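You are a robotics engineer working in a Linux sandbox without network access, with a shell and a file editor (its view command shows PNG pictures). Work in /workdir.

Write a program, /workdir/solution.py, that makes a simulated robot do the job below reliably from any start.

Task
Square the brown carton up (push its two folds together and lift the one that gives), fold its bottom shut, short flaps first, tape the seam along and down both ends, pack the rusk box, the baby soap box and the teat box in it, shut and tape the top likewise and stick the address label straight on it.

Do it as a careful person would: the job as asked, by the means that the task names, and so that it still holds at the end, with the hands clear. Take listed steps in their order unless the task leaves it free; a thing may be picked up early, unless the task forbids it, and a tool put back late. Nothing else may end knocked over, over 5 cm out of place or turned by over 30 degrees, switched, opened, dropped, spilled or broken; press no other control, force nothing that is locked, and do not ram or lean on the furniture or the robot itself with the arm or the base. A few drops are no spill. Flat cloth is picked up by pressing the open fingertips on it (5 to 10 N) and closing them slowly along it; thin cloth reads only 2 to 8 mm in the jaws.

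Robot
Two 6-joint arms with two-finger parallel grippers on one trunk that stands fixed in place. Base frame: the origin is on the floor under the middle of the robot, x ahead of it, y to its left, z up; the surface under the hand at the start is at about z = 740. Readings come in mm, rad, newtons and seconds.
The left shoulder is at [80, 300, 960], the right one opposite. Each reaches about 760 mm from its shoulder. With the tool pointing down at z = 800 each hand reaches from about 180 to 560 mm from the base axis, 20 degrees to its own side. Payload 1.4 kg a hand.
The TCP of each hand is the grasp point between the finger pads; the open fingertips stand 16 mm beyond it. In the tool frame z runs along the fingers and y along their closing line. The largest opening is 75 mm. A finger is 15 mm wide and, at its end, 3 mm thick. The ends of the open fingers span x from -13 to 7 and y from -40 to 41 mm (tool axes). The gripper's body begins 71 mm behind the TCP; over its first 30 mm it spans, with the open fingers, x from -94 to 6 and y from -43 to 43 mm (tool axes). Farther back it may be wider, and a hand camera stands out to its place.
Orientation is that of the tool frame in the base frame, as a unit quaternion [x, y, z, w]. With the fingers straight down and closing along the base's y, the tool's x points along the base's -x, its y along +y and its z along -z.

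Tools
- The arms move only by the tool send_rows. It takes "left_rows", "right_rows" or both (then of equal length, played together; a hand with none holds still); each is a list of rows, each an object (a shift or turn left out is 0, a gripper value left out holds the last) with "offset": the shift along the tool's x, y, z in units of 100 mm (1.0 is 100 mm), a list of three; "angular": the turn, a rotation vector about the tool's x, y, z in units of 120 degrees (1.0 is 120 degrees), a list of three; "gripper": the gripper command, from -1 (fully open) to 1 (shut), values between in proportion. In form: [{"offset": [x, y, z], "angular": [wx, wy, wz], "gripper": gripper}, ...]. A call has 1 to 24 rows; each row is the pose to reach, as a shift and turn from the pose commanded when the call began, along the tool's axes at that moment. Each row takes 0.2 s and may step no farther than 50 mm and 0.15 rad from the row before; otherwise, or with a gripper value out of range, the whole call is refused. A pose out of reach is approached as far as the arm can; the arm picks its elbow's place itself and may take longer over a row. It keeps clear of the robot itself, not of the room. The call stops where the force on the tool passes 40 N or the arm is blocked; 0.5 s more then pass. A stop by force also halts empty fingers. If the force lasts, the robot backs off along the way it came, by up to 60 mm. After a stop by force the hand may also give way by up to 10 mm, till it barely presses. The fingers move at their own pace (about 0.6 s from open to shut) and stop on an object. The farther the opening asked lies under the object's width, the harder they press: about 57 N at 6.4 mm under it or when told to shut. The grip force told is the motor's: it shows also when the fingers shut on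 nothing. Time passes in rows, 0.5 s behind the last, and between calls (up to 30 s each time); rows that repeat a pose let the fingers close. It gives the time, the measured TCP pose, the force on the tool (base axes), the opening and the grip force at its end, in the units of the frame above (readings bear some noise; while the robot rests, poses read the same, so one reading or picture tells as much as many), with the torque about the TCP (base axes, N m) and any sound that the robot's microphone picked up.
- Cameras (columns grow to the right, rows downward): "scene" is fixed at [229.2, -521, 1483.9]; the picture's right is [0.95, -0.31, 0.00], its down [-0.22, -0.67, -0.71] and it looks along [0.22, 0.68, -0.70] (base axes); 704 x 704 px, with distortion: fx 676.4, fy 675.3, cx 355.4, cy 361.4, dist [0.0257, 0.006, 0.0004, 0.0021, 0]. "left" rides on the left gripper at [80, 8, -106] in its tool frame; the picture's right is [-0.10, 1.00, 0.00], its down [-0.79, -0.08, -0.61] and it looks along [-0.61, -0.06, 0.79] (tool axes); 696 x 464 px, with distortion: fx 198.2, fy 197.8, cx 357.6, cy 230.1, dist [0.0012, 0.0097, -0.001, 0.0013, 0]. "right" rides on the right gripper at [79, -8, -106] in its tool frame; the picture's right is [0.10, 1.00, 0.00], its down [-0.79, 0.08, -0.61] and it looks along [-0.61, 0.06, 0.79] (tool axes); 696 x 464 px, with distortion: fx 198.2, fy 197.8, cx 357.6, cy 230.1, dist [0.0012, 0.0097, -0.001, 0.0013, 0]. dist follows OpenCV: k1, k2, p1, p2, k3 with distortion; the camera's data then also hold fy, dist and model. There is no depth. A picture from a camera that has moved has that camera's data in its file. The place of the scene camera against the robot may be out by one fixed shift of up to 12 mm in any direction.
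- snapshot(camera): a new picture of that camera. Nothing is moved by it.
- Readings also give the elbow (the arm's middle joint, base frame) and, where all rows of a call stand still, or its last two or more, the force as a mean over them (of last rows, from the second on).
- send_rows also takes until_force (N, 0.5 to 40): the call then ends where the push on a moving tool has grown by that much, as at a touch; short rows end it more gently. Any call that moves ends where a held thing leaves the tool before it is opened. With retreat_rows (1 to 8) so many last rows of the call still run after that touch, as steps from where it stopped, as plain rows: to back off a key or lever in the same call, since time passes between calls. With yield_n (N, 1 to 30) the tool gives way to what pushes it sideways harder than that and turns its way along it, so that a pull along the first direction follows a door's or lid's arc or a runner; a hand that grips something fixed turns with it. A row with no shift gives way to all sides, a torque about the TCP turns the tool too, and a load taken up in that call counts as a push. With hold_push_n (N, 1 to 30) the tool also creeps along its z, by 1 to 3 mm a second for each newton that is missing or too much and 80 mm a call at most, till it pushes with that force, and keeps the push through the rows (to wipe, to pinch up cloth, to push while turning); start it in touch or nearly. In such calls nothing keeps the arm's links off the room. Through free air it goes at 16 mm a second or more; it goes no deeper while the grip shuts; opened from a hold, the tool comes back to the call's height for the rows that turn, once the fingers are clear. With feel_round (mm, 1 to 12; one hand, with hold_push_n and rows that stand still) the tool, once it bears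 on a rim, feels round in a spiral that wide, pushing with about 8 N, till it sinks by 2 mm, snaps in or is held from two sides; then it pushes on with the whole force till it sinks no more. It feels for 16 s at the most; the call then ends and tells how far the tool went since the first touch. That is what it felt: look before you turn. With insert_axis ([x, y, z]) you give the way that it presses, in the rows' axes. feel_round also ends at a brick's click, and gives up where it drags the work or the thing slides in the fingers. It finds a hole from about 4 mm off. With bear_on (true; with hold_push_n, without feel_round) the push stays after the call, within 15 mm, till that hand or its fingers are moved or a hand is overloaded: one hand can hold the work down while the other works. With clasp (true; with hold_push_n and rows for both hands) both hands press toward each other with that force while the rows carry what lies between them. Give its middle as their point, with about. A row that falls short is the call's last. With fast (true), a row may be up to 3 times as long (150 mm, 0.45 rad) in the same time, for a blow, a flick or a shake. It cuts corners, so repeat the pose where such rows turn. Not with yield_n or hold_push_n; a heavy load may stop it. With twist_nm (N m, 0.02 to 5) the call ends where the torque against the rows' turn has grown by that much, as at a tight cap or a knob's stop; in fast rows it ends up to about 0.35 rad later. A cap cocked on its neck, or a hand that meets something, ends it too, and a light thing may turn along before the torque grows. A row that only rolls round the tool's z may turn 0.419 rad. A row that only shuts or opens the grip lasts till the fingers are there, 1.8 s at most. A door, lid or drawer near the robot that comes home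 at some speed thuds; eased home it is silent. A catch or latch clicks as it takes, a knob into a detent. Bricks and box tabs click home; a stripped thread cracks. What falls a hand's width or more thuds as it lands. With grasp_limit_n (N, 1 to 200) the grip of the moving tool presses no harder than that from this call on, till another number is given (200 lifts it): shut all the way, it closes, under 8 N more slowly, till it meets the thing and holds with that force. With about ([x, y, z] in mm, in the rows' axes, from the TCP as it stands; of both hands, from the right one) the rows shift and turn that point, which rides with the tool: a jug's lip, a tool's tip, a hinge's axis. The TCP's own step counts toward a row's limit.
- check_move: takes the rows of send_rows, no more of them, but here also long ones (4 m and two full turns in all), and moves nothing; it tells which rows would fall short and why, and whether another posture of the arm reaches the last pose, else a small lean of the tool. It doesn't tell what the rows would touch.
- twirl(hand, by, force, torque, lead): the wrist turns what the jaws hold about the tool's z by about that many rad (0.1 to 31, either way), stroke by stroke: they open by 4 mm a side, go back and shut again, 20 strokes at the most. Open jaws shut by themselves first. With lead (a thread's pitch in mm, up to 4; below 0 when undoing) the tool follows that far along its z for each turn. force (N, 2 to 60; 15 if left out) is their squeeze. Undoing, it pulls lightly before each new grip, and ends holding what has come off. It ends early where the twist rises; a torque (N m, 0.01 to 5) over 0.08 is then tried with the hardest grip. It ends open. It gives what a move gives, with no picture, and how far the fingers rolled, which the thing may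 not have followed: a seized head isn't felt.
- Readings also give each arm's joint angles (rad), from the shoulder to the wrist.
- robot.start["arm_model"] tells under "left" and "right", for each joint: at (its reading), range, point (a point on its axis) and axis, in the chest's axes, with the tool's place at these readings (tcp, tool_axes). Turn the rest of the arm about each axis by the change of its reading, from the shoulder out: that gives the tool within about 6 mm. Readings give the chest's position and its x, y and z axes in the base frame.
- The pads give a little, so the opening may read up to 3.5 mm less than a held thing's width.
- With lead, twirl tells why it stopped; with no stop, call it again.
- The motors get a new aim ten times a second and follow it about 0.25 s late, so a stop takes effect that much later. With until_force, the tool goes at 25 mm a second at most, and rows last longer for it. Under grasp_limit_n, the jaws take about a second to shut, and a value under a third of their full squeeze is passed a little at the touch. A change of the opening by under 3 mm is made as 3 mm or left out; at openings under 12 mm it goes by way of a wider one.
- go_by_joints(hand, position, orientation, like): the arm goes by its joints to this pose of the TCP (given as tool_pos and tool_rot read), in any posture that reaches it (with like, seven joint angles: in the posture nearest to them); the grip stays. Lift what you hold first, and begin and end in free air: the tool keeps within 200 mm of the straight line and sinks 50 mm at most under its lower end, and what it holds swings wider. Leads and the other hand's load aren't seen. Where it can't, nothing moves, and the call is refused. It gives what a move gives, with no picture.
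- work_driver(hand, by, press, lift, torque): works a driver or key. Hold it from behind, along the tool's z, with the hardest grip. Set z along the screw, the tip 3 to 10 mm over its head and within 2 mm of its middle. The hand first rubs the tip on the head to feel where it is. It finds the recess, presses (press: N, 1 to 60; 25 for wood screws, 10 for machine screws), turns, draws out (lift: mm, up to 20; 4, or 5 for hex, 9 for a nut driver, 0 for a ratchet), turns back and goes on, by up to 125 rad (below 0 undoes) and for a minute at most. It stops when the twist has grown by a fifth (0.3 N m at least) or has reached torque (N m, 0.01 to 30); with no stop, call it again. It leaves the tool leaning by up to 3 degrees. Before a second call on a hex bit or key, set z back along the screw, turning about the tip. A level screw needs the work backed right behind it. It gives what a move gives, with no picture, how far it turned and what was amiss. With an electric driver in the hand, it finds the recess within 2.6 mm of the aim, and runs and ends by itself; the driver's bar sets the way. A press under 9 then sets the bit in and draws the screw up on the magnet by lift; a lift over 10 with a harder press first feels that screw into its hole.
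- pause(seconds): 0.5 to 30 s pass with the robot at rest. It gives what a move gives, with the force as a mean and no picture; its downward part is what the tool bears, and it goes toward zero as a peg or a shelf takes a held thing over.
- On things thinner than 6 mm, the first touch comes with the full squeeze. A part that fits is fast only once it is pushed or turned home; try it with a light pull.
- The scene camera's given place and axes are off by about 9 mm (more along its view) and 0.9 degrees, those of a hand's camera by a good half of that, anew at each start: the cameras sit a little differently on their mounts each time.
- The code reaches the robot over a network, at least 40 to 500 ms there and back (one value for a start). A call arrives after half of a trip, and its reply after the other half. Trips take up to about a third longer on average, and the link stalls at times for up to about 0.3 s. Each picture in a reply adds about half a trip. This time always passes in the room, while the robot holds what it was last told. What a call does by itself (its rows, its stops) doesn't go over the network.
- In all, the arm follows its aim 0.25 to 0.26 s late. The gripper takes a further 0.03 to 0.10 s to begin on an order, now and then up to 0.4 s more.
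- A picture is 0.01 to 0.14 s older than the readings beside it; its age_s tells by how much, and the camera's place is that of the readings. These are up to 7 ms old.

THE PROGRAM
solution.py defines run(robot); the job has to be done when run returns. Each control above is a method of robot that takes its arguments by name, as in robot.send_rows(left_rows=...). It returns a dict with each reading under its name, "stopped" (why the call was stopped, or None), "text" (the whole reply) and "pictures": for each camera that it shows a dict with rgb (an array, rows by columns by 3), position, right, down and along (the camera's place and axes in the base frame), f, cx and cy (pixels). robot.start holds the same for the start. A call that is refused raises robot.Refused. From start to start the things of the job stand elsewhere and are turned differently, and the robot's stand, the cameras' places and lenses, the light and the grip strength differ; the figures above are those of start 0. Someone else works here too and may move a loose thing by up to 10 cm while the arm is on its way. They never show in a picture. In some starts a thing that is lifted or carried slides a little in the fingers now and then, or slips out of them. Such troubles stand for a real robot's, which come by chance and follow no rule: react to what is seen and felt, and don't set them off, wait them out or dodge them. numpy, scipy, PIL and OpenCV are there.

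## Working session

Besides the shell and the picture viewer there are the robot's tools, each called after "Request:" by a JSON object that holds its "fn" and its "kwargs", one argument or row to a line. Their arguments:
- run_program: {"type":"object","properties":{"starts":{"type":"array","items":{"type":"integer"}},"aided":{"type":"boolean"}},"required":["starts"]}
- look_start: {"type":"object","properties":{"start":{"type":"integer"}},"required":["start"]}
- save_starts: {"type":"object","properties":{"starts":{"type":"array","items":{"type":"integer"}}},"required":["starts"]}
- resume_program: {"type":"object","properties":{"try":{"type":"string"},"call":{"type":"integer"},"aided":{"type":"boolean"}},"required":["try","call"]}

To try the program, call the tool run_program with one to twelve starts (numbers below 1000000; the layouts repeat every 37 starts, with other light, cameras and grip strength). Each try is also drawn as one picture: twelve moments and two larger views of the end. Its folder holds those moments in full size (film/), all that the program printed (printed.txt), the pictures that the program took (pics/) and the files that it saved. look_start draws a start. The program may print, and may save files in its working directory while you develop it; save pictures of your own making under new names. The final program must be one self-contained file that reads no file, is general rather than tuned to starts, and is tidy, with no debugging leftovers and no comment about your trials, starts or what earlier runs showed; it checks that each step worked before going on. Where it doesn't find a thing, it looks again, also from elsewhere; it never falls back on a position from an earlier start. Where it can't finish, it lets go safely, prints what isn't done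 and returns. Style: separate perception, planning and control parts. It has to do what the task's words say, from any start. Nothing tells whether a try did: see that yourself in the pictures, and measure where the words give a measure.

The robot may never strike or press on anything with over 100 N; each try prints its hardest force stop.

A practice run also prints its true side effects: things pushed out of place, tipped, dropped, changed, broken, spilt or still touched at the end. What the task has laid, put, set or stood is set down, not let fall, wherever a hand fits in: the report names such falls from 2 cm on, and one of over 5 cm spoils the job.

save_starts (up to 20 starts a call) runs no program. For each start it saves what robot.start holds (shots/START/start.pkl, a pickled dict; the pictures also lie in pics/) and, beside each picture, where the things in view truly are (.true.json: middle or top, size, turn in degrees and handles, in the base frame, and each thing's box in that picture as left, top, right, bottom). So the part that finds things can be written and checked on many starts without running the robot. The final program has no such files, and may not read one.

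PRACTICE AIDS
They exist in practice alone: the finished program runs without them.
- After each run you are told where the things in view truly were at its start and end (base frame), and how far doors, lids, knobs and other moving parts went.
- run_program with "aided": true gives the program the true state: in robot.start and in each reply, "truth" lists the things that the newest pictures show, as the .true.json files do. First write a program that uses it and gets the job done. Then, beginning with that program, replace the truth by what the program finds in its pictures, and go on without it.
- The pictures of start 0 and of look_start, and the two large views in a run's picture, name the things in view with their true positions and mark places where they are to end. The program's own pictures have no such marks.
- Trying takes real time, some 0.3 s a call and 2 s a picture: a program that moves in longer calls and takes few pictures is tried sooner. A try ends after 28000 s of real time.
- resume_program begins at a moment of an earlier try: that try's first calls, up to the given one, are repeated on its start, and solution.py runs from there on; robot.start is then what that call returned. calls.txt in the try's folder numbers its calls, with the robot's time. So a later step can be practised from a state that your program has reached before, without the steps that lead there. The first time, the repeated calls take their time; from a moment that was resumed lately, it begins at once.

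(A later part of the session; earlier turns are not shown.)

```bash
cd /workdir && sed -n '1,/== stand/p' runs/159_start939370/log.txt | cut -c1-140; grep "TROUBLE\|FAIL\|==" runs/159_start939370/log.txt | cut -c1-160; python3 dev/final.py dev/final_v10.py && cp dev/final_v10.py solution.py && rm -rf dev/src_v10 && cp -r src dev/src_v10 && diff dev/final_v9.py solution.py; python3 - <<'EOF'
import random,os
used={int(d.split('start')[1]) for d in os.listdir('/workdir/runs')}|{int(d) for d in os.listdir('/workdir/shots')}
random.seed(); L=[]
while len(L)<10:
    n=random.randrange(1000,1000000)
    if n not in used: L.append(n)
print(L,[n%37 for n in L])
EOF
```

```text
@70 trial l cart [41,42,12,23] [-2,-4,-2]~6 [6,1,0,0,0]
@71 glance keep_room l rusk [54,54] [0,1] [-2,-1,0]0
@72 glance keep_room l baby [5,38] [33,-45] [-35,44,0]1
@73 glance keep_room l teat [44,41,41] [0,0] [-2,0,0]0
regain left False [-0.1 -0.2 -0.2  0.   0.2 -0. ]
@76 keep_room l baby [12,58] [-2,-1,0]0 
@79 keep_room l baby [61,61] [-1,-4,0]0 
regain right False [ 0.1  0.1  0.1  0.  -0.1  0. ]
@83 pick l baby [57] [-1,-2,0]0 
place marg [382,158] 269 [467,32,70,108,16]
higher left -4.3
[199] slid Le[21,-15,13]F[-3,3,-7] lw=80 [390,-45,742] y-92 t0
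@93 slide l baby [52,51] [-2,0,0]1 
pick baby soap box [0. 0.] 16
@96 pick l baby [57,56] [-2,-2,0]0 
@99 glance pick l baby [50,49] [0,0] [-2,-2,0]0
place marg [585,320] 264 [1099,26,25,16]
lowered 0 5.3
@111 set_down l baby [42,45] [-9,4,0]0 
== keep its place free: call 111 t 232
@114 stand_on_top l cart [43,42,15,28,10] [-3,-4,-1]~2 [10,-2,0,0,0]
@117 glance stand_on_top l cart [50,47,13] [1,1] [-3,-4,-1]~2
[255] down lw=79 d[-5,3,1] 0.0deg t89
[258] stood lw=79 d[-4,6,0] 0.0deg t90
== stand it on its top: call 123 t 258
== keep its place free: call 111 t 232
== stand it on its top: call 123 t 258
== fetch the tape gun: call 140 t 281
== fold the bottom: call 202 t 383
unused: []
2361 lines; longest 141
1843a1844,1848
>     def move_aside(self, name):
>         self.arms.park(RIGHT)
>         self.pick(name)
>         self.set_down(LEFT, self.layout.aside(self.arms.held[LEFT]))
> 
1852,1854c1857
<             self.arms.park(RIGHT)
<             self.pick(name)
<             self.set_down(LEFT, layout.aside(self.arms.held[LEFT]))
---
>             self.move_aside(name)
1859a1863,1871
>     def keep_room(self):
>         """Moves aside a box that has meanwhile come to lie where the carton is to stand."""
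>         for name in [name for name in GOODS if not self.eyes.is_in_place(name, LEFT)]:
>             with suppress(Trouble):
>                 self.eyes.find(name, LEFT)
>         for name in GOODS:
>             if distance(self.room.things[name], self.layout.reserved) < 2:
>                 self.move_aside(name)
> 
2325a2338
>             "keep its place free": job.keep_room,
[252432, 680610, 130915, 932476, 445969, 392756, 431827, 449581, 648513, 588086] [18, 32, 9, 2, 8, 1, 0, 31, 14, 8]
```

Request:
{"fn": "run_program", "kwargs": {
  "starts": [252432,680610,130915,932476,445969,392756,431827,449581,648513,588086]
}}

```text
start 252432: the program ran to its end; ended at 1045 s after 576 calls; force stops 1, the hardest at 40 N; side effects: none; picture: runs/160_start252432/film.png
truly, at the start (base frame, mm): brown carton middle [312.0, -163.0, 742.0], turned -135.0 degrees; rusk box middle [396.0, 64.0, 760.0], turned -121.0 degrees; brown carton inside top [280.0, -132.0, 818.0], turned -135.0 degrees; baby soap box middle [467.0, -15.0, 756.0], turned -135.0 degrees; teat box middle [553.0, 100.0, 760.0], turned 162.0 degrees; address label middle [573.0, -92.0, 815.0], turned -135.0 degrees; brown carton left wall middle [337.0, -139.0, 748.0], turned to 2.0 degrees (shut 90.0, open 0.0); brown carton left top flap middle [397.0, -199.0, 748.0], turned to 0.0 degrees (shut 90.0, open 0.0); brown carton front top flap middle [375.0, -226.0, 742.0], turned to 0.0 degrees (shut 90.0, open 0.0); brown carton left bottom flap middle [277.0, -79.0, 748.0], turned to 0.0 degrees (shut 90.0, open 0.0); brown carton front bottom flap middle [249.0, -101.0, 742.0], turned to 0.0 degrees (shut 90.0, open 0.0); brown carton back wall middle [206.0,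 -269.0, 751.0], turned to 178.0 degrees (shut 90.0, open 0.0); brown carton back top flap middle [269.0, -332.0, 751.0], turned to 0.0 degrees (shut 90.0, open 0.0); cooktop dial middle [480.0, 593.0, 887.0], turned to 210.0 degrees (shut 210.0, open 0.0); brown carton back bottom flap middle [143.0, -207.0, 751.0], turned to 0.0 degrees (shut 90.0, open 0.0); label feeder middle [591.0, -110.0, 777.0], turned -135.0 degrees
truly, at the end (base frame, mm): brown carton middle [337.0, -258.0, 792.0], turned 133.0 degrees; address label middle [372.0, -225.0, 845.0], turned -138.0 degrees; brown carton left top flap middle [443.0, -259.0, 839.0], turned to 89.9 degrees (shut 90.0, open 0.0); brown carton front top flap middle [365.0, -232.0, 843.0], turned to 90.2 degrees (shut 90.0, open 0.0); carton leaflet middle [492.0, -481.0, 873.0], turned -134.0 degrees; brown carton left wall middle [470.0, -287.0, 792.0], turned to 89.5 degrees (shut 90.0, open 0.0); brown carton back top flap middle [421.0, -179.0, 843.0], turned to 90.2 degrees (shut 90.0, open 0.0); brown carton right top flap middle [343.0, -151.0, 839.0], turned to 89.9 degrees (shut 90.0, open 0.0); brown carton back wall middle [449.0, -153.0, 792.0], turned to 90.5 degrees (shut 90.0, open 0.0); brown carton right wall middle [317.0, -124.0, 792.0], turned to 89.5 degrees (shut 90.0, open 0.0); label feeder middle [591.0, -110.0, 777.0], turned -135.0 degrees; blue tape gun middle [7.0, -505.0, 769.0], turned -24.0 degrees
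truly, parts that move: brown carton left wall turns from 90 (shut) to 0 (open) degrees: 2 at the start, 2 to 135 on the way, 89.5 at the end; brown carton left top flap turns from 90 (shut) to 0 (open) degrees: 0 at the start, -0.2 to 91.6 on the way, 89.9 at the end; brown carton front top flap turns from 90 (shut) to 0 (open) degrees: 0 at the start, -3 to 90.3 on the way, 90.2 at the end; brown carton left bottom flap turns from 90 (shut) to 0 (open) degrees: 0 at the start, -9.5 to 157.9 on the way, 89.7 at the end; brown carton front bottom flap turns from 90 (shut) to 0 (open) degrees: 0 at the start, -1.8 to 90.3 on the way, 90 at the end; brown carton back wall turns from 90 (shut) to 0 (open) degrees: 178 at the start, 45 to 178 on the way, 90.5 at the end; brown carton back top flap turns from 90 (shut) to 0 (open) degrees: 0 at the start, -0.4 to 90.3 on the way, 90.2 at the end; cooktop dial turns from 210 (shut) to 0 (open) degrees: 210 at the start, 210 to 210 on the way, 210 at the end
Trying to fetch the tape gun: stopped in row 1 (right hand): the force on the tool passed its limit at 40 N (the readings are from after the stop); the commanded pose is now the measured one
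The carton is packed, taped and labelled.

start 680610: the program ran to its end; ended at 918 s after 498 calls; force stops 0; side effects: none; picture: runs/160_start680610/film.png
truly, at the start (base frame, mm): brown carton middle [486.0, -45.0, 742.0], turned -90.0 degrees; rusk box middle [396.0, 170.0, 760.0], turned -90.0 degrees; brown carton inside top [441.0, -45.0, 818.0], turned -90.0 degrees; baby soap box middle [497.0, 170.0, 756.0], turned -88.0 degrees; teat box middle [448.0, 301.0, 760.0], turned -85.0 degrees; address label middle [620.0, 190.0, 815.0], turned -90.0 degrees; brown carton front bottom flap middle [397.0, -45.0, 742.0], turned to 0.0 degrees (shut 90.0, open 0.0); brown carton left bottom flap middle [401.0, -10.0, 748.0], turned to 0.0 degrees (shut 90.0, open 0.0); brown carton back bottom flap middle [397.0, -195.0, 751.0], turned to 0.0 degrees (shut 90.0, open 0.0); brown carton left wall middle [486.0, -10.0, 748.0], turned to 2.0 degrees (shut 90.0, open 0.0); brown carton right bottom flap middle [401.0, -230.0, 744.0], turned to -0.0 degrees (shut 90.0, open 0.0); brown carton back wall middle [486.0, -195.0, 751.0], turned to 178.0 degrees (shut 90.0, open 0.0); brown carton right wall middle [486.0, -230.0, 744.0], turned to 2.0 degrees (shut 90.0, open 0.0); brown carton left top flap middle [571.0, -10.0, 748.0], turned to 0.0 degrees (shut 90.0, open 0.0); brown carton front top flap middle [575.0, -45.0, 742.0], turned to 0.0 degrees (shut 90.0, open 0.0); label feeder middle [646.0, 190.0, 777.0], turned -90.0 degrees
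truly, at the end (base frame, mm): brown carton middle [421.0, -127.0, 792.0], turned 134.0 degrees; address label middle [453.0, -94.0, 845.0], turned -137.0 degrees; blue tape gun middle [545.0, -477.0, 769.0], turned 9.0 degrees; brown carton front top flap middle [449.0, -100.0, 843.0], turned to 90.3 degrees (shut 90.0, open 0.0); brown carton left top flap middle [527.0, -127.0, 839.0], turned to 89.9 degrees (shut 90.0, open 0.0); brown carton left wall middle [553.0, -154.0, 792.0], turned to 89.2 degrees (shut 90.0, open 0.0); brown carton front bottom flap middle [449.0, -100.0, 742.0], turned to 90.0 degrees (shut 90.0, open 0.0); brown carton back top flap middle [503.0, -46.0, 843.0], turned to 90.2 degrees (shut 90.0, open 0.0); brown carton right wall middle [399.0, 8.0, 792.0], turned to 89.2 degrees (shut 90.0, open 0.0); brown carton right top flap middle [425.0, -19.0, 839.0], turned to 90.0 degrees (shut 90.0, open 0.0); label feeder middle [646.0, 190.0, 777.0], turned -90.0 degrees; brown carton back wall middle [531.0, -19.0, 792.0], turned to 90.8 degrees (shut 90.0, open 0.0)
truly, parts that move: brown carton front bottom flap turns from 90 (shut) to 0 (open) degrees: 0 at the start, -0.4 to 90.3 on the way, 90 at the end; brown carton left bottom flap turns from 90 (shut) to 0 (open) degrees: 0 at the start, -9 to 159.4 on the way, 89.7 at the end; brown carton back bottom flap turns from 90 (shut) to 0 (open) degrees: 0 at the start, -1.7 to 90.3 on the way, 90 at the end; brown carton left wall turns from 90 (shut) to 0 (open) degrees: 2 at the start, 2 to 135 on the way, 89.2 at the end; brown carton right bottom flap turns from 90 (shut) to 0 (open) degrees: -0 at the start, -0.2 to 90.1 on the way, 89.7 at the end; brown carton back wall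 turns from 90 (shut) to 0 (open) degrees: 178 at the start, 45 to 178 on the way, 90.8 at the end; brown carton right wall turns from 90 (shut) to 0 (open) degrees: 2 at the start, 2 to 135 on the way, 89.2 at the end; brown carton left top flap turns from 90 (shut) to 0 (open) degrees: 0 at the start, -1.8 to 91.3 on the way, 89.9 at the end
The carton is packed, taped and labelled.

start 130915: the program ran to its end; ended at 1019 s after 537 calls; force stops 0; side effects: none; picture: runs/160_start130915/film.png
truly, at the start (base frame, mm): brown carton middle [483.0, -65.0, 742.0], turned -89.0 degrees; rusk box middle [389.0, 172.0, 760.0], turned -94.0 degrees; brown carton inside top [439.0, -66.0, 818.0], turned -89.0 degrees; baby soap box middle [491.0, 170.0, 756.0], turned -90.0 degrees; teat box middle [482.0, 345.0, 760.0], turned 137.0 degrees; address label middle [620.0, 190.0, 815.0], turned -90.0 degrees; brown carton front bottom flap middle [394.0, -67.0, 742.0], turned to 0.0 degrees (shut 90.0, open 0.0); brown carton left bottom flap middle [398.0, -32.0, 748.0], turned to 0.0 degrees (shut 90.0, open 0.0); brown carton back bottom flap middle [397.0, -217.0, 751.0], turned to 0.0 degrees (shut 90.0, open 0.0); brown carton right bottom flap middle [402.0, -252.0, 744.0], turned to -0.0 degrees (shut 90.0, open 0.0); brown carton left wall middle [483.0, -30.0, 748.0], turned to 2.0 degrees (shut 90.0, open 0.0); brown carton back wall middle [486.0, -215.0, 751.0], turned to 178.0 degrees (shut 90.0, open 0.0); brown carton left top flap middle [567.0, -28.0, 748.0], turned to 0.0 degrees (shut 90.0, open 0.0); brown carton front top flap middle [572.0, -63.0, 742.0], turned to 0.0 degrees (shut 90.0, open 0.0); brown carton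 back top flap middle [575.0, -213.0, 751.0], turned to 0.0 degrees (shut 90.0, open 0.0); label feeder middle [646.0, 190.0, 777.0], turned -90.0 degrees
truly, at the end (base frame, mm): brown carton middle [415.0, -129.0, 792.0], turned 131.0 degrees; address label middle [448.0, -96.0, 845.0], turned -139.0 degrees; blue tape gun middle [505.0, -470.0, 769.0], turned -2.0 degrees; brown carton front top flap middle [444.0, -104.0, 843.0], turned to 90.3 degrees (shut 90.0, open 0.0); brown carton left top flap middle [520.0, -134.0, 839.0], turned to 89.9 degrees (shut 90.0, open 0.0); brown carton left wall middle [546.0, -162.0, 792.0], turned to 89.1 degrees (shut 90.0, open 0.0); brown carton front bottom flap middle [444.0, -104.0, 742.0], turned to 90.0 degrees (shut 90.0, open 0.0); brown carton back top flap middle [501.0, -52.0, 843.0], turned to 90.2 degrees (shut 90.0, open 0.0); brown carton right top flap middle [424.0, -22.0, 839.0], turned to 90.0 degrees (shut 90.0, open 0.0); brown carton right wall middle [399.0, 6.0, 792.0], turned to 89.1 degrees (shut 90.0, open 0.0); label feeder middle [646.0, 190.0, 777.0], turned -90.0 degrees; brown carton back wall middle [529.0, -26.0, 792.0], turned to 90.9 degrees (shut 90.0, open 0.0)
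truly, parts that move: brown carton front bottom flap turns from 90 (shut) to 0 (open) degrees: 0 at the start, -1.5 to 90.3 on the way, 90 at the end; brown carton left bottom flap turns from 90 (shut) to 0 (open) degrees: 0 at the start, -9.3 to 161 on the way, 89.7 at the end; brown carton back bottom flap turns from 90 (shut) to 0 (open) degrees: 0 at the start, -1.4 to 90.3 on the way, 90 at the end; brown carton right bottom flap turns from 90 (shut) to 0 (open) degrees: -0 at the start, -1.3 to 92 on the way, 89.7 at the end; brown carton left wall turns from 90 (shut) to 0 (open) degrees: 2 at the start, 2 to 135 on the way, 89.1 at the end; brown carton back wall turns from 90 (shut) to 0 (open) degrees: 178 at the start, 45 to 178 on the way, 90.9 at the end; brown carton left top flap turns from 90 (shut) to 0 (open) degrees: 0 at the start, -1.6 to 93.3 on the way, 89.9 at the end; brown carton front top flap turns from 90 (shut) to 0 (open) degrees: 0 at the start, -1.8 to 90.3 on the way, 90.3 at the end
Trying to tape the top: the tape gun has slid in the jaws
The carton is packed, taped and labelled.

start 932476: the program ran to its end; ended at 1148 s after 504 calls; force stops 0; side effects: none; picture: runs/160_start932476/film.png
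truly, at the start (base frame, mm): brown carton middle [386.0, 5.0, 742.0], turned -90.0 degrees; rusk box middle [288.0, 222.0, 760.0], turned -92.0 degrees; brown carton inside top [341.0, 5.0, 818.0], turned -90.0 degrees; baby soap box middle [392.0, 223.0, 756.0], turned -88.0 degrees; teat box middle [366.0, 400.0, 760.0], turned 41.0 degrees; address label middle [520.0, 240.0, 815.0], turned -90.0 degrees; brown carton front bottom flap middle [297.0, 5.0, 742.0], turned to 0.0 degrees (shut 90.0, open 0.0); brown carton left bottom flap middle [301.0, 40.0, 748.0], turned to 0.0 degrees (shut 90.0, open 0.0); brown carton back bottom flap middle [297.0, -145.0, 751.0], turned to 0.0 degrees (shut 90.0, open 0.0); brown carton left wall middle [386.0, 40.0, 748.0], turned to 2.0 degrees (shut 90.0, open 0.0); brown carton back wall middle [386.0, -145.0, 751.0], turned to 178.0 degrees (shut 90.0, open 0.0); brown carton right bottom flap middle [301.0, -180.0, 744.0], turned to -0.0 degrees (shut 90.0, open 0.0); label feeder middle [546.0, 240.0, 777.0], turned -90.0 degrees; brown carton right wall middle [386.0, -180.0, 744.0], turned to 2.0 degrees (shut 90.0, open 0.0); brown carton left top flap middle [471.0, 40.0, 748.0], turned to 0.0 degrees (shut 90.0, open 0.0); brown carton front top flap middle [475.0, 5.0, 742.0], turned to 0.0 degrees (shut 90.0, open 0.0)
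truly, at the end (base frame, mm): brown carton middle [422.0, -132.0, 792.0], turned 134.0 degrees; address label middle [457.0, -99.0, 845.0], turned -136.0 degrees; blue tape gun middle [400.0, -446.0, 769.0], turned 6.0 degrees; brown carton front top flap middle [450.0, -106.0, 843.0], turned to 90.3 degrees (shut 90.0, open 0.0); brown carton left top flap middle [527.0, -131.0, 839.0], turned to 89.9 degrees (shut 90.0, open 0.0); label feeder middle [546.0, 240.0, 777.0], turned -90.0 degrees; brown carton left wall middle [554.0, -158.0, 792.0], turned to 88.4 degrees (shut 90.0, open 0.0); brown carton front bottom flap middle [450.0, -106.0, 742.0], turned to 90.0 degrees (shut 90.0, open 0.0); brown carton back top flap middle [503.0, -49.0, 843.0], turned to 90.2 degrees (shut 90.0, open 0.0); brown carton right top flap middle [426.0, -24.0, 839.0], turned to 90.0 degrees (shut 90.0, open 0.0); brown carton right wall middle [399.0, 3.0, 792.0], turned to 88.4 degrees (shut 90.0, open 0.0); brown carton back wall middle [531.0, -23.0, 792.0], turned to 91.6 degrees (shut 90.0, open 0.0)
truly, parts that move: brown carton front bottom flap turns from 90 (shut) to 0 (open) degrees: 0 at the start, -1.3 to 90.3 on the way, 90 at the end; brown carton left bottom flap turns from 90 (shut) to 0 (open) degrees: 0 at the start, -9.3 to 160.2 on the way, 89.7 at the end; brown carton back bottom flap turns from 90 (shut) to 0 (open) degrees: 0 at the start, -1.4 to 90.3 on the way, 90 at the end; brown carton left wall turns from 90 (shut) to 0 (open) degrees: 2 at the start, 2 to 135 on the way, 88.4 at the end; brown carton back wall turns from 90 (shut) to 0 (open) degrees: 178 at the start, 45 to 178 on the way, 91.6 at the end; brown carton right bottom flap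 turns from 90 (shut) to 0 (open) degrees: -0 at the start, -0 to 92.7 on the way, 89.7 at the end; brown carton right wall turns from 90 (shut) to 0 (open) degrees: 2 at the start, 2 to 135 on the way, 88.4 at the end; brown carton left top flap turns from 90 (shut) to 0 (open) degrees: 0 at the start, -0.6 to 90.7 on the way, 89.9 at the end
The carton is packed, taped and labelled.

start 445969: the program ran to its end; ended at 938 s after 500 calls; force stops 0; side effects: none; picture: runs/160_start445969/film.png
truly, at the start (base frame, mm): brown carton middle [486.0, 5.0, 742.0], turned -90.0 degrees; rusk box middle [376.0, 222.0, 760.0], turned -92.0 degrees; brown carton inside top [441.0, 5.0, 818.0], turned -90.0 degrees; baby soap box middle [491.0, 220.0, 756.0], turned -90.0 degrees; teat box middle [463.0, 399.0, 760.0], turned -86.0 degrees; address label middle [620.0, 240.0, 815.0], turned -90.0 degrees; brown carton back bottom flap middle [397.0, -145.0, 751.0], turned to 0.0 degrees (shut 90.0, open 0.0); brown carton front bottom flap middle [397.0, 5.0, 742.0], turned to 0.0 degrees (shut 90.0, open 0.0); brown carton left bottom flap middle [401.0, 40.0, 748.0], turned to 0.0 degrees (shut 90.0, open 0.0); brown carton right bottom flap middle [401.0, -180.0, 744.0], turned to -0.0 degrees (shut 90.0, open 0.0); brown carton back wall middle [486.0, -145.0, 751.0], turned to 178.0 degrees (shut 90.0, open 0.0); brown carton left wall middle [486.0, 40.0, 748.0], turned to 2.0 degrees (shut 90.0, open 0.0); brown carton right wall middle [486.0, -180.0, 744.0], turned to 2.0 degrees (shut 90.0, open 0.0); label feeder middle [646.0, 240.0, 777.0], turned -90.0 degrees; brown carton back top flap middle [575.0, -145.0, 751.0],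 turned to 0.0 degrees (shut 90.0, open 0.0); brown carton front top flap middle [575.0, 5.0, 742.0], turned to 0.0 degrees (shut 90.0, open 0.0)
truly, at the end (base frame, mm): brown carton middle [416.0, -130.0, 792.0], turned 132.0 degrees; address label middle [449.0, -100.0, 845.0], turned -139.0 degrees; blue tape gun middle [537.0, -430.0, 769.0], turned -4.0 degrees; brown carton front top flap middle [444.0, -105.0, 843.0], turned to 90.2 degrees (shut 90.0, open 0.0); brown carton left top flap middle [522.0, -134.0, 839.0], turned to 89.9 degrees (shut 90.0, open 0.0); brown carton left wall middle [547.0, -162.0, 792.0], turned to 89.5 degrees (shut 90.0, open 0.0); brown carton front bottom flap middle [444.0, -105.0, 742.0], turned to 90.0 degrees (shut 90.0, open 0.0); brown carton back top flap middle [501.0, -53.0, 843.0], turned to 90.2 degrees (shut 90.0, open 0.0); brown carton right top flap middle [424.0, -24.0, 839.0], turned to 89.9 degrees (shut 90.0, open 0.0); brown carton right wall middle [399.0, 5.0, 792.0], turned to 89.5 degrees (shut 90.0, open 0.0); label feeder middle [646.0, 240.0, 777.0], turned -90.0 degrees; brown carton back wall middle [530.0, -27.0, 792.0], turned to 90.5 degrees (shut 90.0, open 0.0)
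truly, parts that move: brown carton back bottom flap turns from 90 (shut) to 0 (open) degrees: 0 at the start, -1.7 to 90.3 on the way, 90 at the end; brown carton front bottom flap turns from 90 (shut) to 0 (open) degrees: 0 at the start, 0 to 90.3 on the way, 90 at the end; brown carton left bottom flap turns from 90 (shut) to 0 (open) degrees: 0 at the start, -8.7 to 158.6 on the way, 89.7 at the end; brown carton right bottom flap turns from 90 (shut) to 0 (open) degrees: -0 at the start, -0 to 90 on the way, 89.7 at the end; brown carton back wall turns from 90 (shut) to 0 (open) degrees: 178 at the start, 45 to 178 on the way, 90.5 at the end; brown carton left wall turns from 90 (shut) to 0 (open) degrees: 2 at the start, 2 to 135 on the way, 89.5 at the end; brown carton right wall turns from 90 (shut) to 0 (open) degrees: 2 at the start, 2 to 135 on the way, 89.5 at the end; brown carton back top flap turns from 90 (shut) to 0 (open) degrees: 0 at the start, -2.1 to 90.3 on the way, 90.2 at the end
The carton is packed, taped and labelled.

start 392756: the program ran to its end; ended at 1092 s after 574 calls; force stops 0; side effects: none; picture: runs/160_start392756/film.png
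truly, at the start (base frame, mm): brown carton middle [312.0, -163.0, 742.0], turned -135.0 degrees; rusk box middle [385.0, 76.0, 760.0], turned -127.0 degrees; brown carton inside top [280.0, -132.0, 818.0], turned -135.0 degrees; baby soap box middle [467.0, -15.0, 756.0], turned -135.0 degrees; teat box middle [554.0, 120.0, 760.0], turned -138.0 degrees; address label middle [573.0, -92.0, 815.0], turned -135.0 degrees; brown carton left wall middle [337.0, -139.0, 748.0], turned to 2.0 degrees (shut 90.0, open 0.0); brown carton left bottom flap middle [277.0, -79.0, 748.0], turned to 0.0 degrees (shut 90.0, open 0.0); brown carton front bottom flap middle [249.0, -101.0, 742.0], turned to 0.0 degrees (shut 90.0, open 0.0); brown carton left top flap middle [397.0, -199.0, 748.0], turned to 0.0 degrees (shut 90.0, open 0.0); brown carton back wall middle [206.0, -269.0, 751.0], turned to 178.0 degrees (shut 90.0, open 0.0); brown carton front top flap middle [375.0, -226.0, 742.0], turned to 0.0 degrees (shut 90.0, open 0.0); brown carton back bottom flap middle [143.0, -207.0, 751.0], turned to 0.0 degrees (shut 90.0, open 0.0); brown carton back top flap middle [269.0, -332.0, 751.0], turned to 0.0 degrees (shut 90.0, open 0.0); label feeder middle [591.0, -110.0, 777.0], turned -135.0 degrees; carton leaflet middle [518.0, -472.0, 873.0], turned -134.0 degrees
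truly, at the end (base frame, mm): brown carton middle [335.0, -263.0, 792.0], turned 132.0 degrees; address label middle [370.0, -231.0, 845.0], turned -138.0 degrees; brown carton left top flap middle [442.0, -266.0, 839.0], turned to 89.9 degrees (shut 90.0, open 0.0); brown carton front top flap middle [364.0, -238.0, 843.0], turned to 90.2 degrees (shut 90.0, open 0.0); brown carton left wall middle [467.0, -294.0, 792.0], turned to 89.7 degrees (shut 90.0, open 0.0); carton leaflet middle [518.0, -472.0, 873.0], turned -134.0 degrees; brown carton back top flap middle [421.0, -185.0, 843.0], turned to 90.2 degrees (shut 90.0, open 0.0); brown carton right top flap middle [343.0, -157.0, 839.0], turned to 89.9 degrees (shut 90.0, open 0.0); brown carton back wall middle [449.0, -160.0, 792.0], turned to 90.3 degrees (shut 90.0, open 0.0); brown carton back bottom flap middle [421.0, -185.0, 742.0], turned to 90.0 degrees (shut 90.0, open 0.0); brown carton right wall middle [317.0, -128.0, 792.0], turned to 89.7 degrees (shut 90.0, open 0.0); label feeder middle [591.0, -110.0, 777.0], turned -135.0 degrees; blue tape gun middle [27.0, -516.0, 769.0], turned -33.0 degrees
truly, parts that move: brown carton left wall turns from 90 (shut) to 0 (open) degrees: 2 at the start, 2 to 135 on the way, 89.7 at the end; brown carton left bottom flap turns from 90 (shut) to 0 (open) degrees: 0 at the start, -9.3 to 156.4 on the way, 89.7 at the end; brown carton front bottom flap turns from 90 (shut) to 0 (open) degrees: 0 at the start, -1.3 to 90.3 on the way, 90 at the end; brown carton left top flap turns from 90 (shut) to 0 (open) degrees: 0 at the start, -2.4 to 92.8 on the way, 89.9 at the end; brown carton back wall turns from 90 (shut) to 0 (open) degrees: 178 at the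 start, 45 to 178 on the way, 90.3 at the end; brown carton front top flap turns from 90 (shut) to 0 (open) degrees: 0 at the start, -1.3 to 90.3 on the way, 90.2 at the end; brown carton back bottom flap turns from 90 (shut) to 0 (open) degrees: 0 at the start, -1.6 to 90.3 on the way, 90 at the end; brown carton back top flap turns from 90 (shut) to 0 (open) degrees: 0 at the start, -0.5 to 90.3 on the way, 90.2 at the end
The carton is packed, taped and labelled.

start 431827: the program ran to its end; ended at 893 s after 498 calls; force stops 0; side effects: none; picture: runs/160_start431827/film.png
truly, at the start (base frame, mm): brown carton middle [386.0, 55.0, 742.0], turned -90.0 degrees; rusk box middle [296.0, 270.0, 760.0], turned -90.0 degrees; brown carton inside top [341.0, 55.0, 818.0], turned -90.0 degrees; baby soap box middle [392.0, 275.0, 756.0], turned -84.0 degrees; teat box middle [370.0, 444.0, 760.0], turned -2.0 degrees; address label middle [520.0, 290.0, 815.0], turned -90.0 degrees; brown carton front bottom flap middle [297.0, 55.0, 742.0], turned to 0.0 degrees (shut 90.0, open 0.0); brown carton left bottom flap middle [301.0, 90.0, 748.0], turned to 0.0 degrees (shut 90.0, open 0.0); brown carton back bottom flap middle [297.0, -95.0, 751.0], turned to 0.0 degrees (shut 90.0, open 0.0); brown carton left wall middle [386.0, 90.0, 748.0], turned to 2.0 degrees (shut 90.0, open 0.0); brown carton right bottom flap middle [301.0, -130.0, 744.0], turned to -0.0 degrees (shut 90.0, open 0.0); brown carton back wall middle [386.0, -95.0, 751.0], turned to 178.0 degrees (shut 90.0, open 0.0); brown carton right wall middle [386.0, -130.0, 744.0], turned to 2.0 degrees (shut 90.0, open 0.0); brown carton left top flap middle [471.0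, 90.0, 748.0], turned to 0.0 degrees (shut 90.0, open 0.0); brown carton front top flap middle [475.0, 55.0, 742.0], turned to 0.0 degrees (shut 90.0, open 0.0); brown carton back top flap middle [475.0, -95.0, 751.0], turned to 0.0 degrees (shut 90.0, open 0.0)
truly, at the end (base frame, mm): brown carton middle [415.0, -128.0, 792.0], turned 131.0 degrees; address label middle [448.0, -90.0, 845.0], turned -138.0 degrees; blue tape gun middle [444.0, -385.0, 769.0], turned 13.0 degrees; label feeder middle [546.0, 290.0, 777.0], turned -90.0 degrees; brown carton front top flap middle [444.0, -103.0, 843.0], turned to 90.3 degrees (shut 90.0, open 0.0); brown carton left top flap middle [520.0, -132.0, 839.0], turned to 89.9 degrees (shut 90.0, open 0.0); brown carton left wall middle [546.0, -161.0, 792.0], turned to 88.9 degrees (shut 90.0, open 0.0); brown carton front bottom flap middle [444.0, -103.0, 742.0], turned to 90.0 degrees (shut 90.0, open 0.0); brown carton back top flap middle [500.0, -50.0, 843.0], turned to 90.2 degrees (shut 90.0, open 0.0); brown carton right wall middle [399.0, 8.0, 792.0], turned to 88.9 degrees (shut 90.0, open 0.0); brown carton right top flap middle [424.0, -20.0, 839.0], turned to 90.0 degrees (shut 90.0, open 0.0); brown carton back wall middle [529.0, -25.0, 792.0], turned to 91.1 degrees (shut 90.0, open 0.0)
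truly, parts that move: brown carton front bottom flap turns from 90 (shut) to 0 (open) degrees: 0 at the start, -1.4 to 90.3 on the way, 90 at the end; brown carton left bottom flap turns from 90 (shut) to 0 (open) degrees: 0 at the start, -8.8 to 159.6 on the way, 89.7 at the end; brown carton back bottom flap turns from 90 (shut) to 0 (open) degrees: 0 at the start, -1.4 to 90.3 on the way, 90 at the end; brown carton left wall turns from 90 (shut) to 0 (open) degrees: 2 at the start, 2 to 135 on the way, 88.9 at the end; brown carton right bottom flap turns from 90 (shut) to 0 (open) degrees: -0 at the start, -0.2 to 90 on the way, 89.7 at the end; brown carton back wall turns from 90 (shut) to 0 (open) degrees: 178 at the start, 45 to 178 on the way, 91.1 at the end; brown carton right wall turns from 90 (shut) to 0 (open) degrees: 2 at the start, 2 to 135 on the way, 88.9 at the end; brown carton left top flap turns from 90 (shut) to 0 (open) degrees: 0 at the start, -0.6 to 91.9 on the way, 89.9 at the end
The carton is packed, taped and labelled.

start 449581: the program ran to its end; ended at 953 s after 503 calls; force stops 0; side effects: none; picture: runs/160_start449581/film.png
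truly, at the start (base frame, mm): brown carton middle [486.0, -45.0, 742.0], turned -90.0 degrees; rusk box middle [380.0, 175.0, 760.0], turned -93.0 degrees; brown carton inside top [441.0, -45.0, 818.0], turned -90.0 degrees; baby soap box middle [495.0, 172.0, 756.0], turned -86.0 degrees; teat box middle [456.0, 311.0, 760.0], turned 61.0 degrees; address label middle [620.0, 190.0, 815.0], turned -90.0 degrees; brown carton left bottom flap middle [401.0, -10.0, 748.0], turned to 0.0 degrees (shut 90.0, open 0.0); brown carton front bottom flap middle [397.0, -45.0, 742.0], turned to 0.0 degrees (shut 90.0, open 0.0); brown carton back bottom flap middle [397.0, -195.0, 751.0], turned to 0.0 degrees (shut 90.0, open 0.0); brown carton left wall middle [486.0, -10.0, 748.0], turned to 2.0 degrees (shut 90.0, open 0.0); brown carton right bottom flap middle [401.0, -230.0, 744.0], turned to -0.0 degrees (shut 90.0, open 0.0); brown carton back wall middle [486.0, -195.0, 751.0], turned to 178.0 degrees (shut 90.0, open 0.0); brown carton right wall middle [486.0, -230.0, 744.0], turned to 2.0 degrees (shut 90.0, open 0.0); brown carton left top flap middle [571.0, -10.0, 748.0], turned to 0.0 degrees (shut 90.0, open 0.0); brown carton front top flap middle [575.0, -45.0, 742.0], turned to 0.0 degrees (shut 90.0, open 0.0); label feeder middle [646.0, 190.0, 777.0], turned -90.0 degrees
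truly, at the end (base frame, mm): brown carton middle [419.0, -127.0, 792.0], turned 133.0 degrees; address label middle [459.0, -100.0, 845.0], turned -137.0 degrees; blue tape gun middle [550.0, -478.0, 769.0], turned 2.0 degrees; brown carton front top flap middle [447.0, -101.0, 843.0], turned to 90.3 degrees (shut 90.0, open 0.0); brown carton left top flap middle [526.0, -128.0, 839.0], turned to 89.9 degrees (shut 90.0, open 0.0); brown carton left wall middle [552.0, -156.0, 792.0], turned to 89.8 degrees (shut 90.0, open 0.0); brown carton front bottom flap middle [447.0, -101.0, 742.0], turned to 90.0 degrees (shut 90.0, open 0.0); brown carton back top flap middle [503.0, -48.0, 843.0], turned to 90.2 degrees (shut 90.0, open 0.0); brown carton right wall middle [398.0, 7.0, 792.0], turned to 89.8 degrees (shut 90.0, open 0.0); brown carton right top flap middle [424.0, -21.0, 839.0], turned to 90.0 degrees (shut 90.0, open 0.0); label feeder middle [646.0, 190.0, 777.0], turned -90.0 degrees; brown carton back wall middle [531.0, -21.0, 792.0], turned to 90.2 degrees (shut 90.0, open 0.0)
truly, parts that move: brown carton left bottom flap turns from 90 (shut) to 0 (open) degrees: 0 at the start, -8.9 to 158.1 on the way, 89.7 at the end; brown carton front bottom flap turns from 90 (shut) to 0 (open) degrees: 0 at the start, -0.9 to 90.3 on the way, 90 at the end; brown carton back bottom flap turns from 90 (shut) to 0 (open) degrees: 0 at the start, -1.4 to 90.3 on the way, 90 at the end; brown carton left wall turns from 90 (shut) to 0 (open) degrees: 2 at the start, 2 to 135 on the way, 89.8 at the end; brown carton right bottom flap turns from 90 (shut) to 0 (open) degrees: -0 at the start, -0 to 91.1 on the way, 89.7 at the end; brown carton back wall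 turns from 90 (shut) to 0 (open) degrees: 178 at the start, 45 to 178 on the way, 90.2 at the end; brown carton right wall turns from 90 (shut) to 0 (open) degrees: 2 at the start, 2 to 135 on the way, 89.8 at the end; brown carton left top flap turns from 90 (shut) to 0 (open) degrees: 0 at the start, -1 to 93.5 on the way, 89.9 at the end
The carton is packed, taped and labelled.

start 648513: the program ran to its end; ended at 1080 s after 533 calls; force stops 0; side effects: none; picture: runs/160_start648513/film.png
truly, at the start (base frame, mm): brown carton middle [386.0, -45.0, 742.0], turned -90.0 degrees; rusk box middle [296.0, 170.0, 760.0], turned -90.0 degrees; brown carton inside top [341.0, -45.0, 818.0], turned -90.0 degrees; baby soap box middle [391.0, 170.0, 756.0], turned -90.0 degrees; teat box middle [365.0, 344.0, 760.0], turned -52.0 degrees; address label middle [520.0, 190.0, 815.0], turned -90.0 degrees; brown carton left bottom flap middle [301.0, -10.0, 748.0], turned to 0.0 degrees (shut 90.0, open 0.0); brown carton front bottom flap middle [297.0, -45.0, 742.0], turned to 0.0 degrees (shut 90.0, open 0.0); brown carton left wall middle [386.0, -10.0, 748.0], turned to 2.0 degrees (shut 90.0, open 0.0); brown carton back bottom flap middle [297.0, -195.0, 751.0], turned to 0.0 degrees (shut 90.0, open 0.0); brown carton back wall middle [386.0, -195.0, 751.0], turned to 178.0 degrees (shut 90.0, open 0.0); label feeder middle [546.0, 190.0, 777.0], turned -90.0 degrees; brown carton right bottom flap middle [301.0, -230.0, 744.0], turned to -0.0 degrees (shut 90.0, open 0.0); brown carton left top flap middle [471.0, -10.0, 748.0], turned to 0.0 degrees (shut 90.0, open 0.0); brown carton front top flap middle [475.0, -45.0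, 742.0], turned to 0.0 degrees (shut 90.0, open 0.0); brown carton right wall middle [386.0, -230.0, 744.0], turned to 2.0 degrees (shut 90.0, open 0.0)
truly, at the end (base frame, mm): brown carton middle [415.0, -127.0, 792.0], turned 132.0 degrees; address label middle [449.0, -93.0, 845.0], turned -138.0 degrees; blue tape gun middle [428.0, -484.0, 769.0], turned 3.0 degrees; brown carton front top flap middle [443.0, -102.0, 843.0], turned to 90.3 degrees (shut 90.0, open 0.0); brown carton left top flap middle [520.0, -131.0, 839.0], turned to 90.0 degrees (shut 90.0, open 0.0); brown carton left wall middle [546.0, -159.0, 792.0], turned to 89.3 degrees (shut 90.0, open 0.0); label feeder middle [546.0, 190.0, 777.0], turned -90.0 degrees; brown carton front bottom flap middle [443.0, -102.0, 742.0], turned to 90.0 degrees (shut 90.0, open 0.0); brown carton back top flap middle [500.0, -49.0, 843.0], turned to 90.2 degrees (shut 90.0, open 0.0); brown carton right wall middle [397.0, 8.0, 792.0], turned to 89.3 degrees (shut 90.0, open 0.0); brown carton right top flap middle [423.0, -20.0, 839.0], turned to 90.0 degrees (shut 90.0, open 0.0); brown carton back wall middle [528.0, -24.0, 792.0], turned to 90.7 degrees (shut 90.0, open 0.0); carton leaflet middle [740.0, -163.0, 873.0], turned -90.0 degrees
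truly, parts that move: brown carton left bottom flap turns from 90 (shut) to 0 (open) degrees: 0 at the start, -8.6 to 158.8 on the way, 89.7 at the end; brown carton front bottom flap turns from 90 (shut) to 0 (open) degrees: 0 at the start, -2.2 to 90.3 on the way, 90 at the end; brown carton left wall turns from 90 (shut) to 0 (open) degrees: 2 at the start, 2 to 135 on the way, 89.3 at the end; brown carton back bottom flap turns from 90 (shut) to 0 (open) degrees: 0 at the start, -1.4 to 90.3 on the way, 90 at the end; brown carton back wall turns from 90 (shut) to 0 (open) degrees: 178 at the start, 45 to 178 on the way, 90.7 at the end; brown carton right bottom flap turns from 90 (shut) to 0 (open) degrees: -0 at the start, -0.4 to 93.1 on the way, 89.7 at the end; brown carton left top flap turns from 90 (shut) to 0 (open) degrees: 0 at the start, -1.3 to 92.5 on the way, 90 at the end; brown carton front top flap turns from 90 (shut) to 0 (open) degrees: 0 at the start, -3.5 to 90.3 on the way, 90.3 at the end
Trying to pack the baby soap box: the baby soap box has been moved to where the fingers have no room
The carton is packed, taped and labelled.

start 588086: the program ran to its end; ended at 1075 s after 525 calls; force stops 0; side effects: none; picture: runs/160_start588086/film.png
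truly, at the start (base frame, mm): rusk box middle [376.0, 222.0, 760.0], turned -92.0 degrees; brown carton inside top [441.0, 5.0, 818.0], turned -90.0 degrees; baby soap box middle [491.0, 220.0, 756.0], turned -90.0 degrees; teat box middle [463.0, 399.0, 760.0], turned -86.0 degrees; address label middle [620.0, 240.0, 815.0], turned -90.0 degrees; brown carton front bottom flap middle [397.0, 5.0, 742.0], turned to 0.0 degrees (shut 90.0, open 0.0); brown carton back bottom flap middle [397.0, -145.0, 751.0], turned to 0.0 degrees (shut 90.0, open 0.0); brown carton left bottom flap middle [401.0, 40.0, 748.0], turned to 0.0 degrees (shut 90.0, open 0.0); brown carton right bottom flap middle [401.0, -180.0, 744.0], turned to -0.0 degrees (shut 90.0, open 0.0); brown carton back wall middle [486.0, -145.0, 751.0], turned to 178.0 degrees (shut 90.0, open 0.0); brown carton left wall middle [486.0, 40.0, 748.0], turned to 2.0 degrees (shut 90.0, open 0.0); brown carton right wall middle [486.0, -180.0, 744.0], turned to 2.0 degrees (shut 90.0, open 0.0); brown carton front top flap middle [575.0, 5.0, 742.0], turned to 0.0 degrees (shut 90.0, open 0.0); brown carton left top flap middle [571.0, 40.0, 748.0], turned to 0.0 degrees (shut 90.0, open 0.0); brown carton back top flap middle [575.0, -145.0, 751.0], turned to 0.0 degrees (shut 90.0, open 0.0); brown carton right top flap middle [571.0, -180.0, 744.0], turned to -0.0 degrees (shut 90.0, open 0.0)
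truly, at the end (base frame, mm): brown carton middle [415.0, -128.0, 792.0], turned 134.0 degrees; address label middle [454.0, -100.0, 845.0], turned -136.0 degrees; blue tape gun middle [541.0, -431.0, 769.0], turned -4.0 degrees; brown carton front top flap middle [443.0, -102.0, 843.0], turned to 90.3 degrees (shut 90.0, open 0.0); brown carton left top flap middle [521.0, -129.0, 839.0], turned to 89.9 degrees (shut 90.0, open 0.0); brown carton left wall middle [548.0, -156.0, 792.0], turned to 89.7 degrees (shut 90.0, open 0.0); brown carton front bottom flap middle [443.0, -102.0, 742.0], turned to 90.0 degrees (shut 90.0, open 0.0); brown carton back top flap middle [498.0, -48.0, 843.0], turned to 90.2 degrees (shut 90.0, open 0.0); brown carton right wall middle [394.0, 6.0, 792.0], turned to 89.7 degrees (shut 90.0, open 0.0); brown carton right top flap middle [420.0, -22.0, 839.0], turned to 90.0 degrees (shut 90.0, open 0.0); label feeder middle [646.0, 240.0, 777.0], turned -90.0 degrees; brown carton back wall middle [526.0, -22.0, 792.0], turned to 90.3 degrees (shut 90.0, open 0.0); cooktop dial middle [69.0, 659.0, 887.0], turned to 210.0 degrees (shut 210.0, open 0.0)
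truly, parts that move: brown carton front bottom flap turns from 90 (shut) to 0 (open) degrees: 0 at the start, -0.4 to 90.3 on the way, 90 at the end; brown carton back bottom flap turns from 90 (shut) to 0 (open) degrees: 0 at the start, -1.4 to 90.3 on the way, 90 at the end; brown carton left bottom flap turns from 90 (shut) to 0 (open) degrees: 0 at the start, -8.7 to 156.6 on the way, 89.7 at the end; brown carton right bottom flap turns from 90 (shut) to 0 (open) degrees: -0 at the start, -0 to 90 on the way, 89.7 at the end; brown carton back wall turns from 90 (shut) to 0 (open) degrees: 178 at the start, 45 to 178 on the way, 90.3 at the end; brown carton left wall turns from 90 (shut) to 0 (open) degrees: 2 at the start, 2 to 135 on the way, 89.7 at the end; brown carton right wall turns from 90 (shut) to 0 (open) degrees: 2 at the start, 2 to 135 on the way, 89.7 at the end; brown carton front top flap turns from 90 (shut) to 0 (open) degrees: 0 at the start, -4.2 to 90.3 on the way, 90.3 at the end
Trying to pack the baby soap box: the baby soap box has been moved to where the fingers have no room
The carton is packed, taped and labelled.
```

```bash
cd /workdir && cmp solution.py dev/final_v10.py && echo same && wc solution.py && python3 dev/keyviews.py 160_start252432 160_start680610 160_start130915 160_start932476 160_start445969 160_start392756 160_start431827 160_start449581 160_start648513 160_start588086; ls -la m.png; cat dev/keyviews.py
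```

```text
same
  2360  14140 115090 solution.py
-rw-r--r-- 1 agent agent 3549183 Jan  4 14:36 m.png
import sys,glob,re,json,cv2,numpy as np
rows=[]
for run in sys.argv[1:]:
    P=sorted(glob.glob(f'runs/{run}/pics/*.png'))[3:]
    s=''.join(p.split('_')[-1][0] for p in P); n=[int(p.split('/')[-1][:3]) for p in P]
    pos=[np.array(json.load(open(p[:-3]+'json'))['position']) for p in P]
    # after the long run of calls that tapes: one right view (gun put down), left views, one right view
    ends=[i+m.end()-1 for i in range(20,len(s)) if n[i]-n[i-1]>22 and s[i-1]=='r' and (m:=re.match('r+l{3,}r',s[i:]))]
    lab=[i for i in range(ends[-1],len(s)) if s[i]=='r' and n[i]-n[i-1]>14]
    pk=[i for i in range(ends[0],ends[-1]) if s[i:i+2]=='lr' and s[i-6:i]=='l'*6]
    sel=[ends[0]-2,ends[0]-1,ends[0],pk[-1] if pk else 0,ends[-1]-2,ends[-1]-1,ends[-1],lab[0] if lab else 0]
    if len(ends)!=2: print(run,'seam checks',len(ends))
    row=[]
    for i in sel:
        im=cv2.imread(P[i])[0:270,200:520]; im=(255*(im/255.)**0.7).astype(np.uint8)
        row.append(cv2.resize(im,None,fx=.58,fy=.58,interpolation=cv2.INTER_AREA))
    row=np.hstack(row); cv2.putText(row,run.split('start')[1],(3,16),0,.6,(0,255,255),2); rows.append(row)
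cv2.imwrite('m.png',np.vstack(rows))
```

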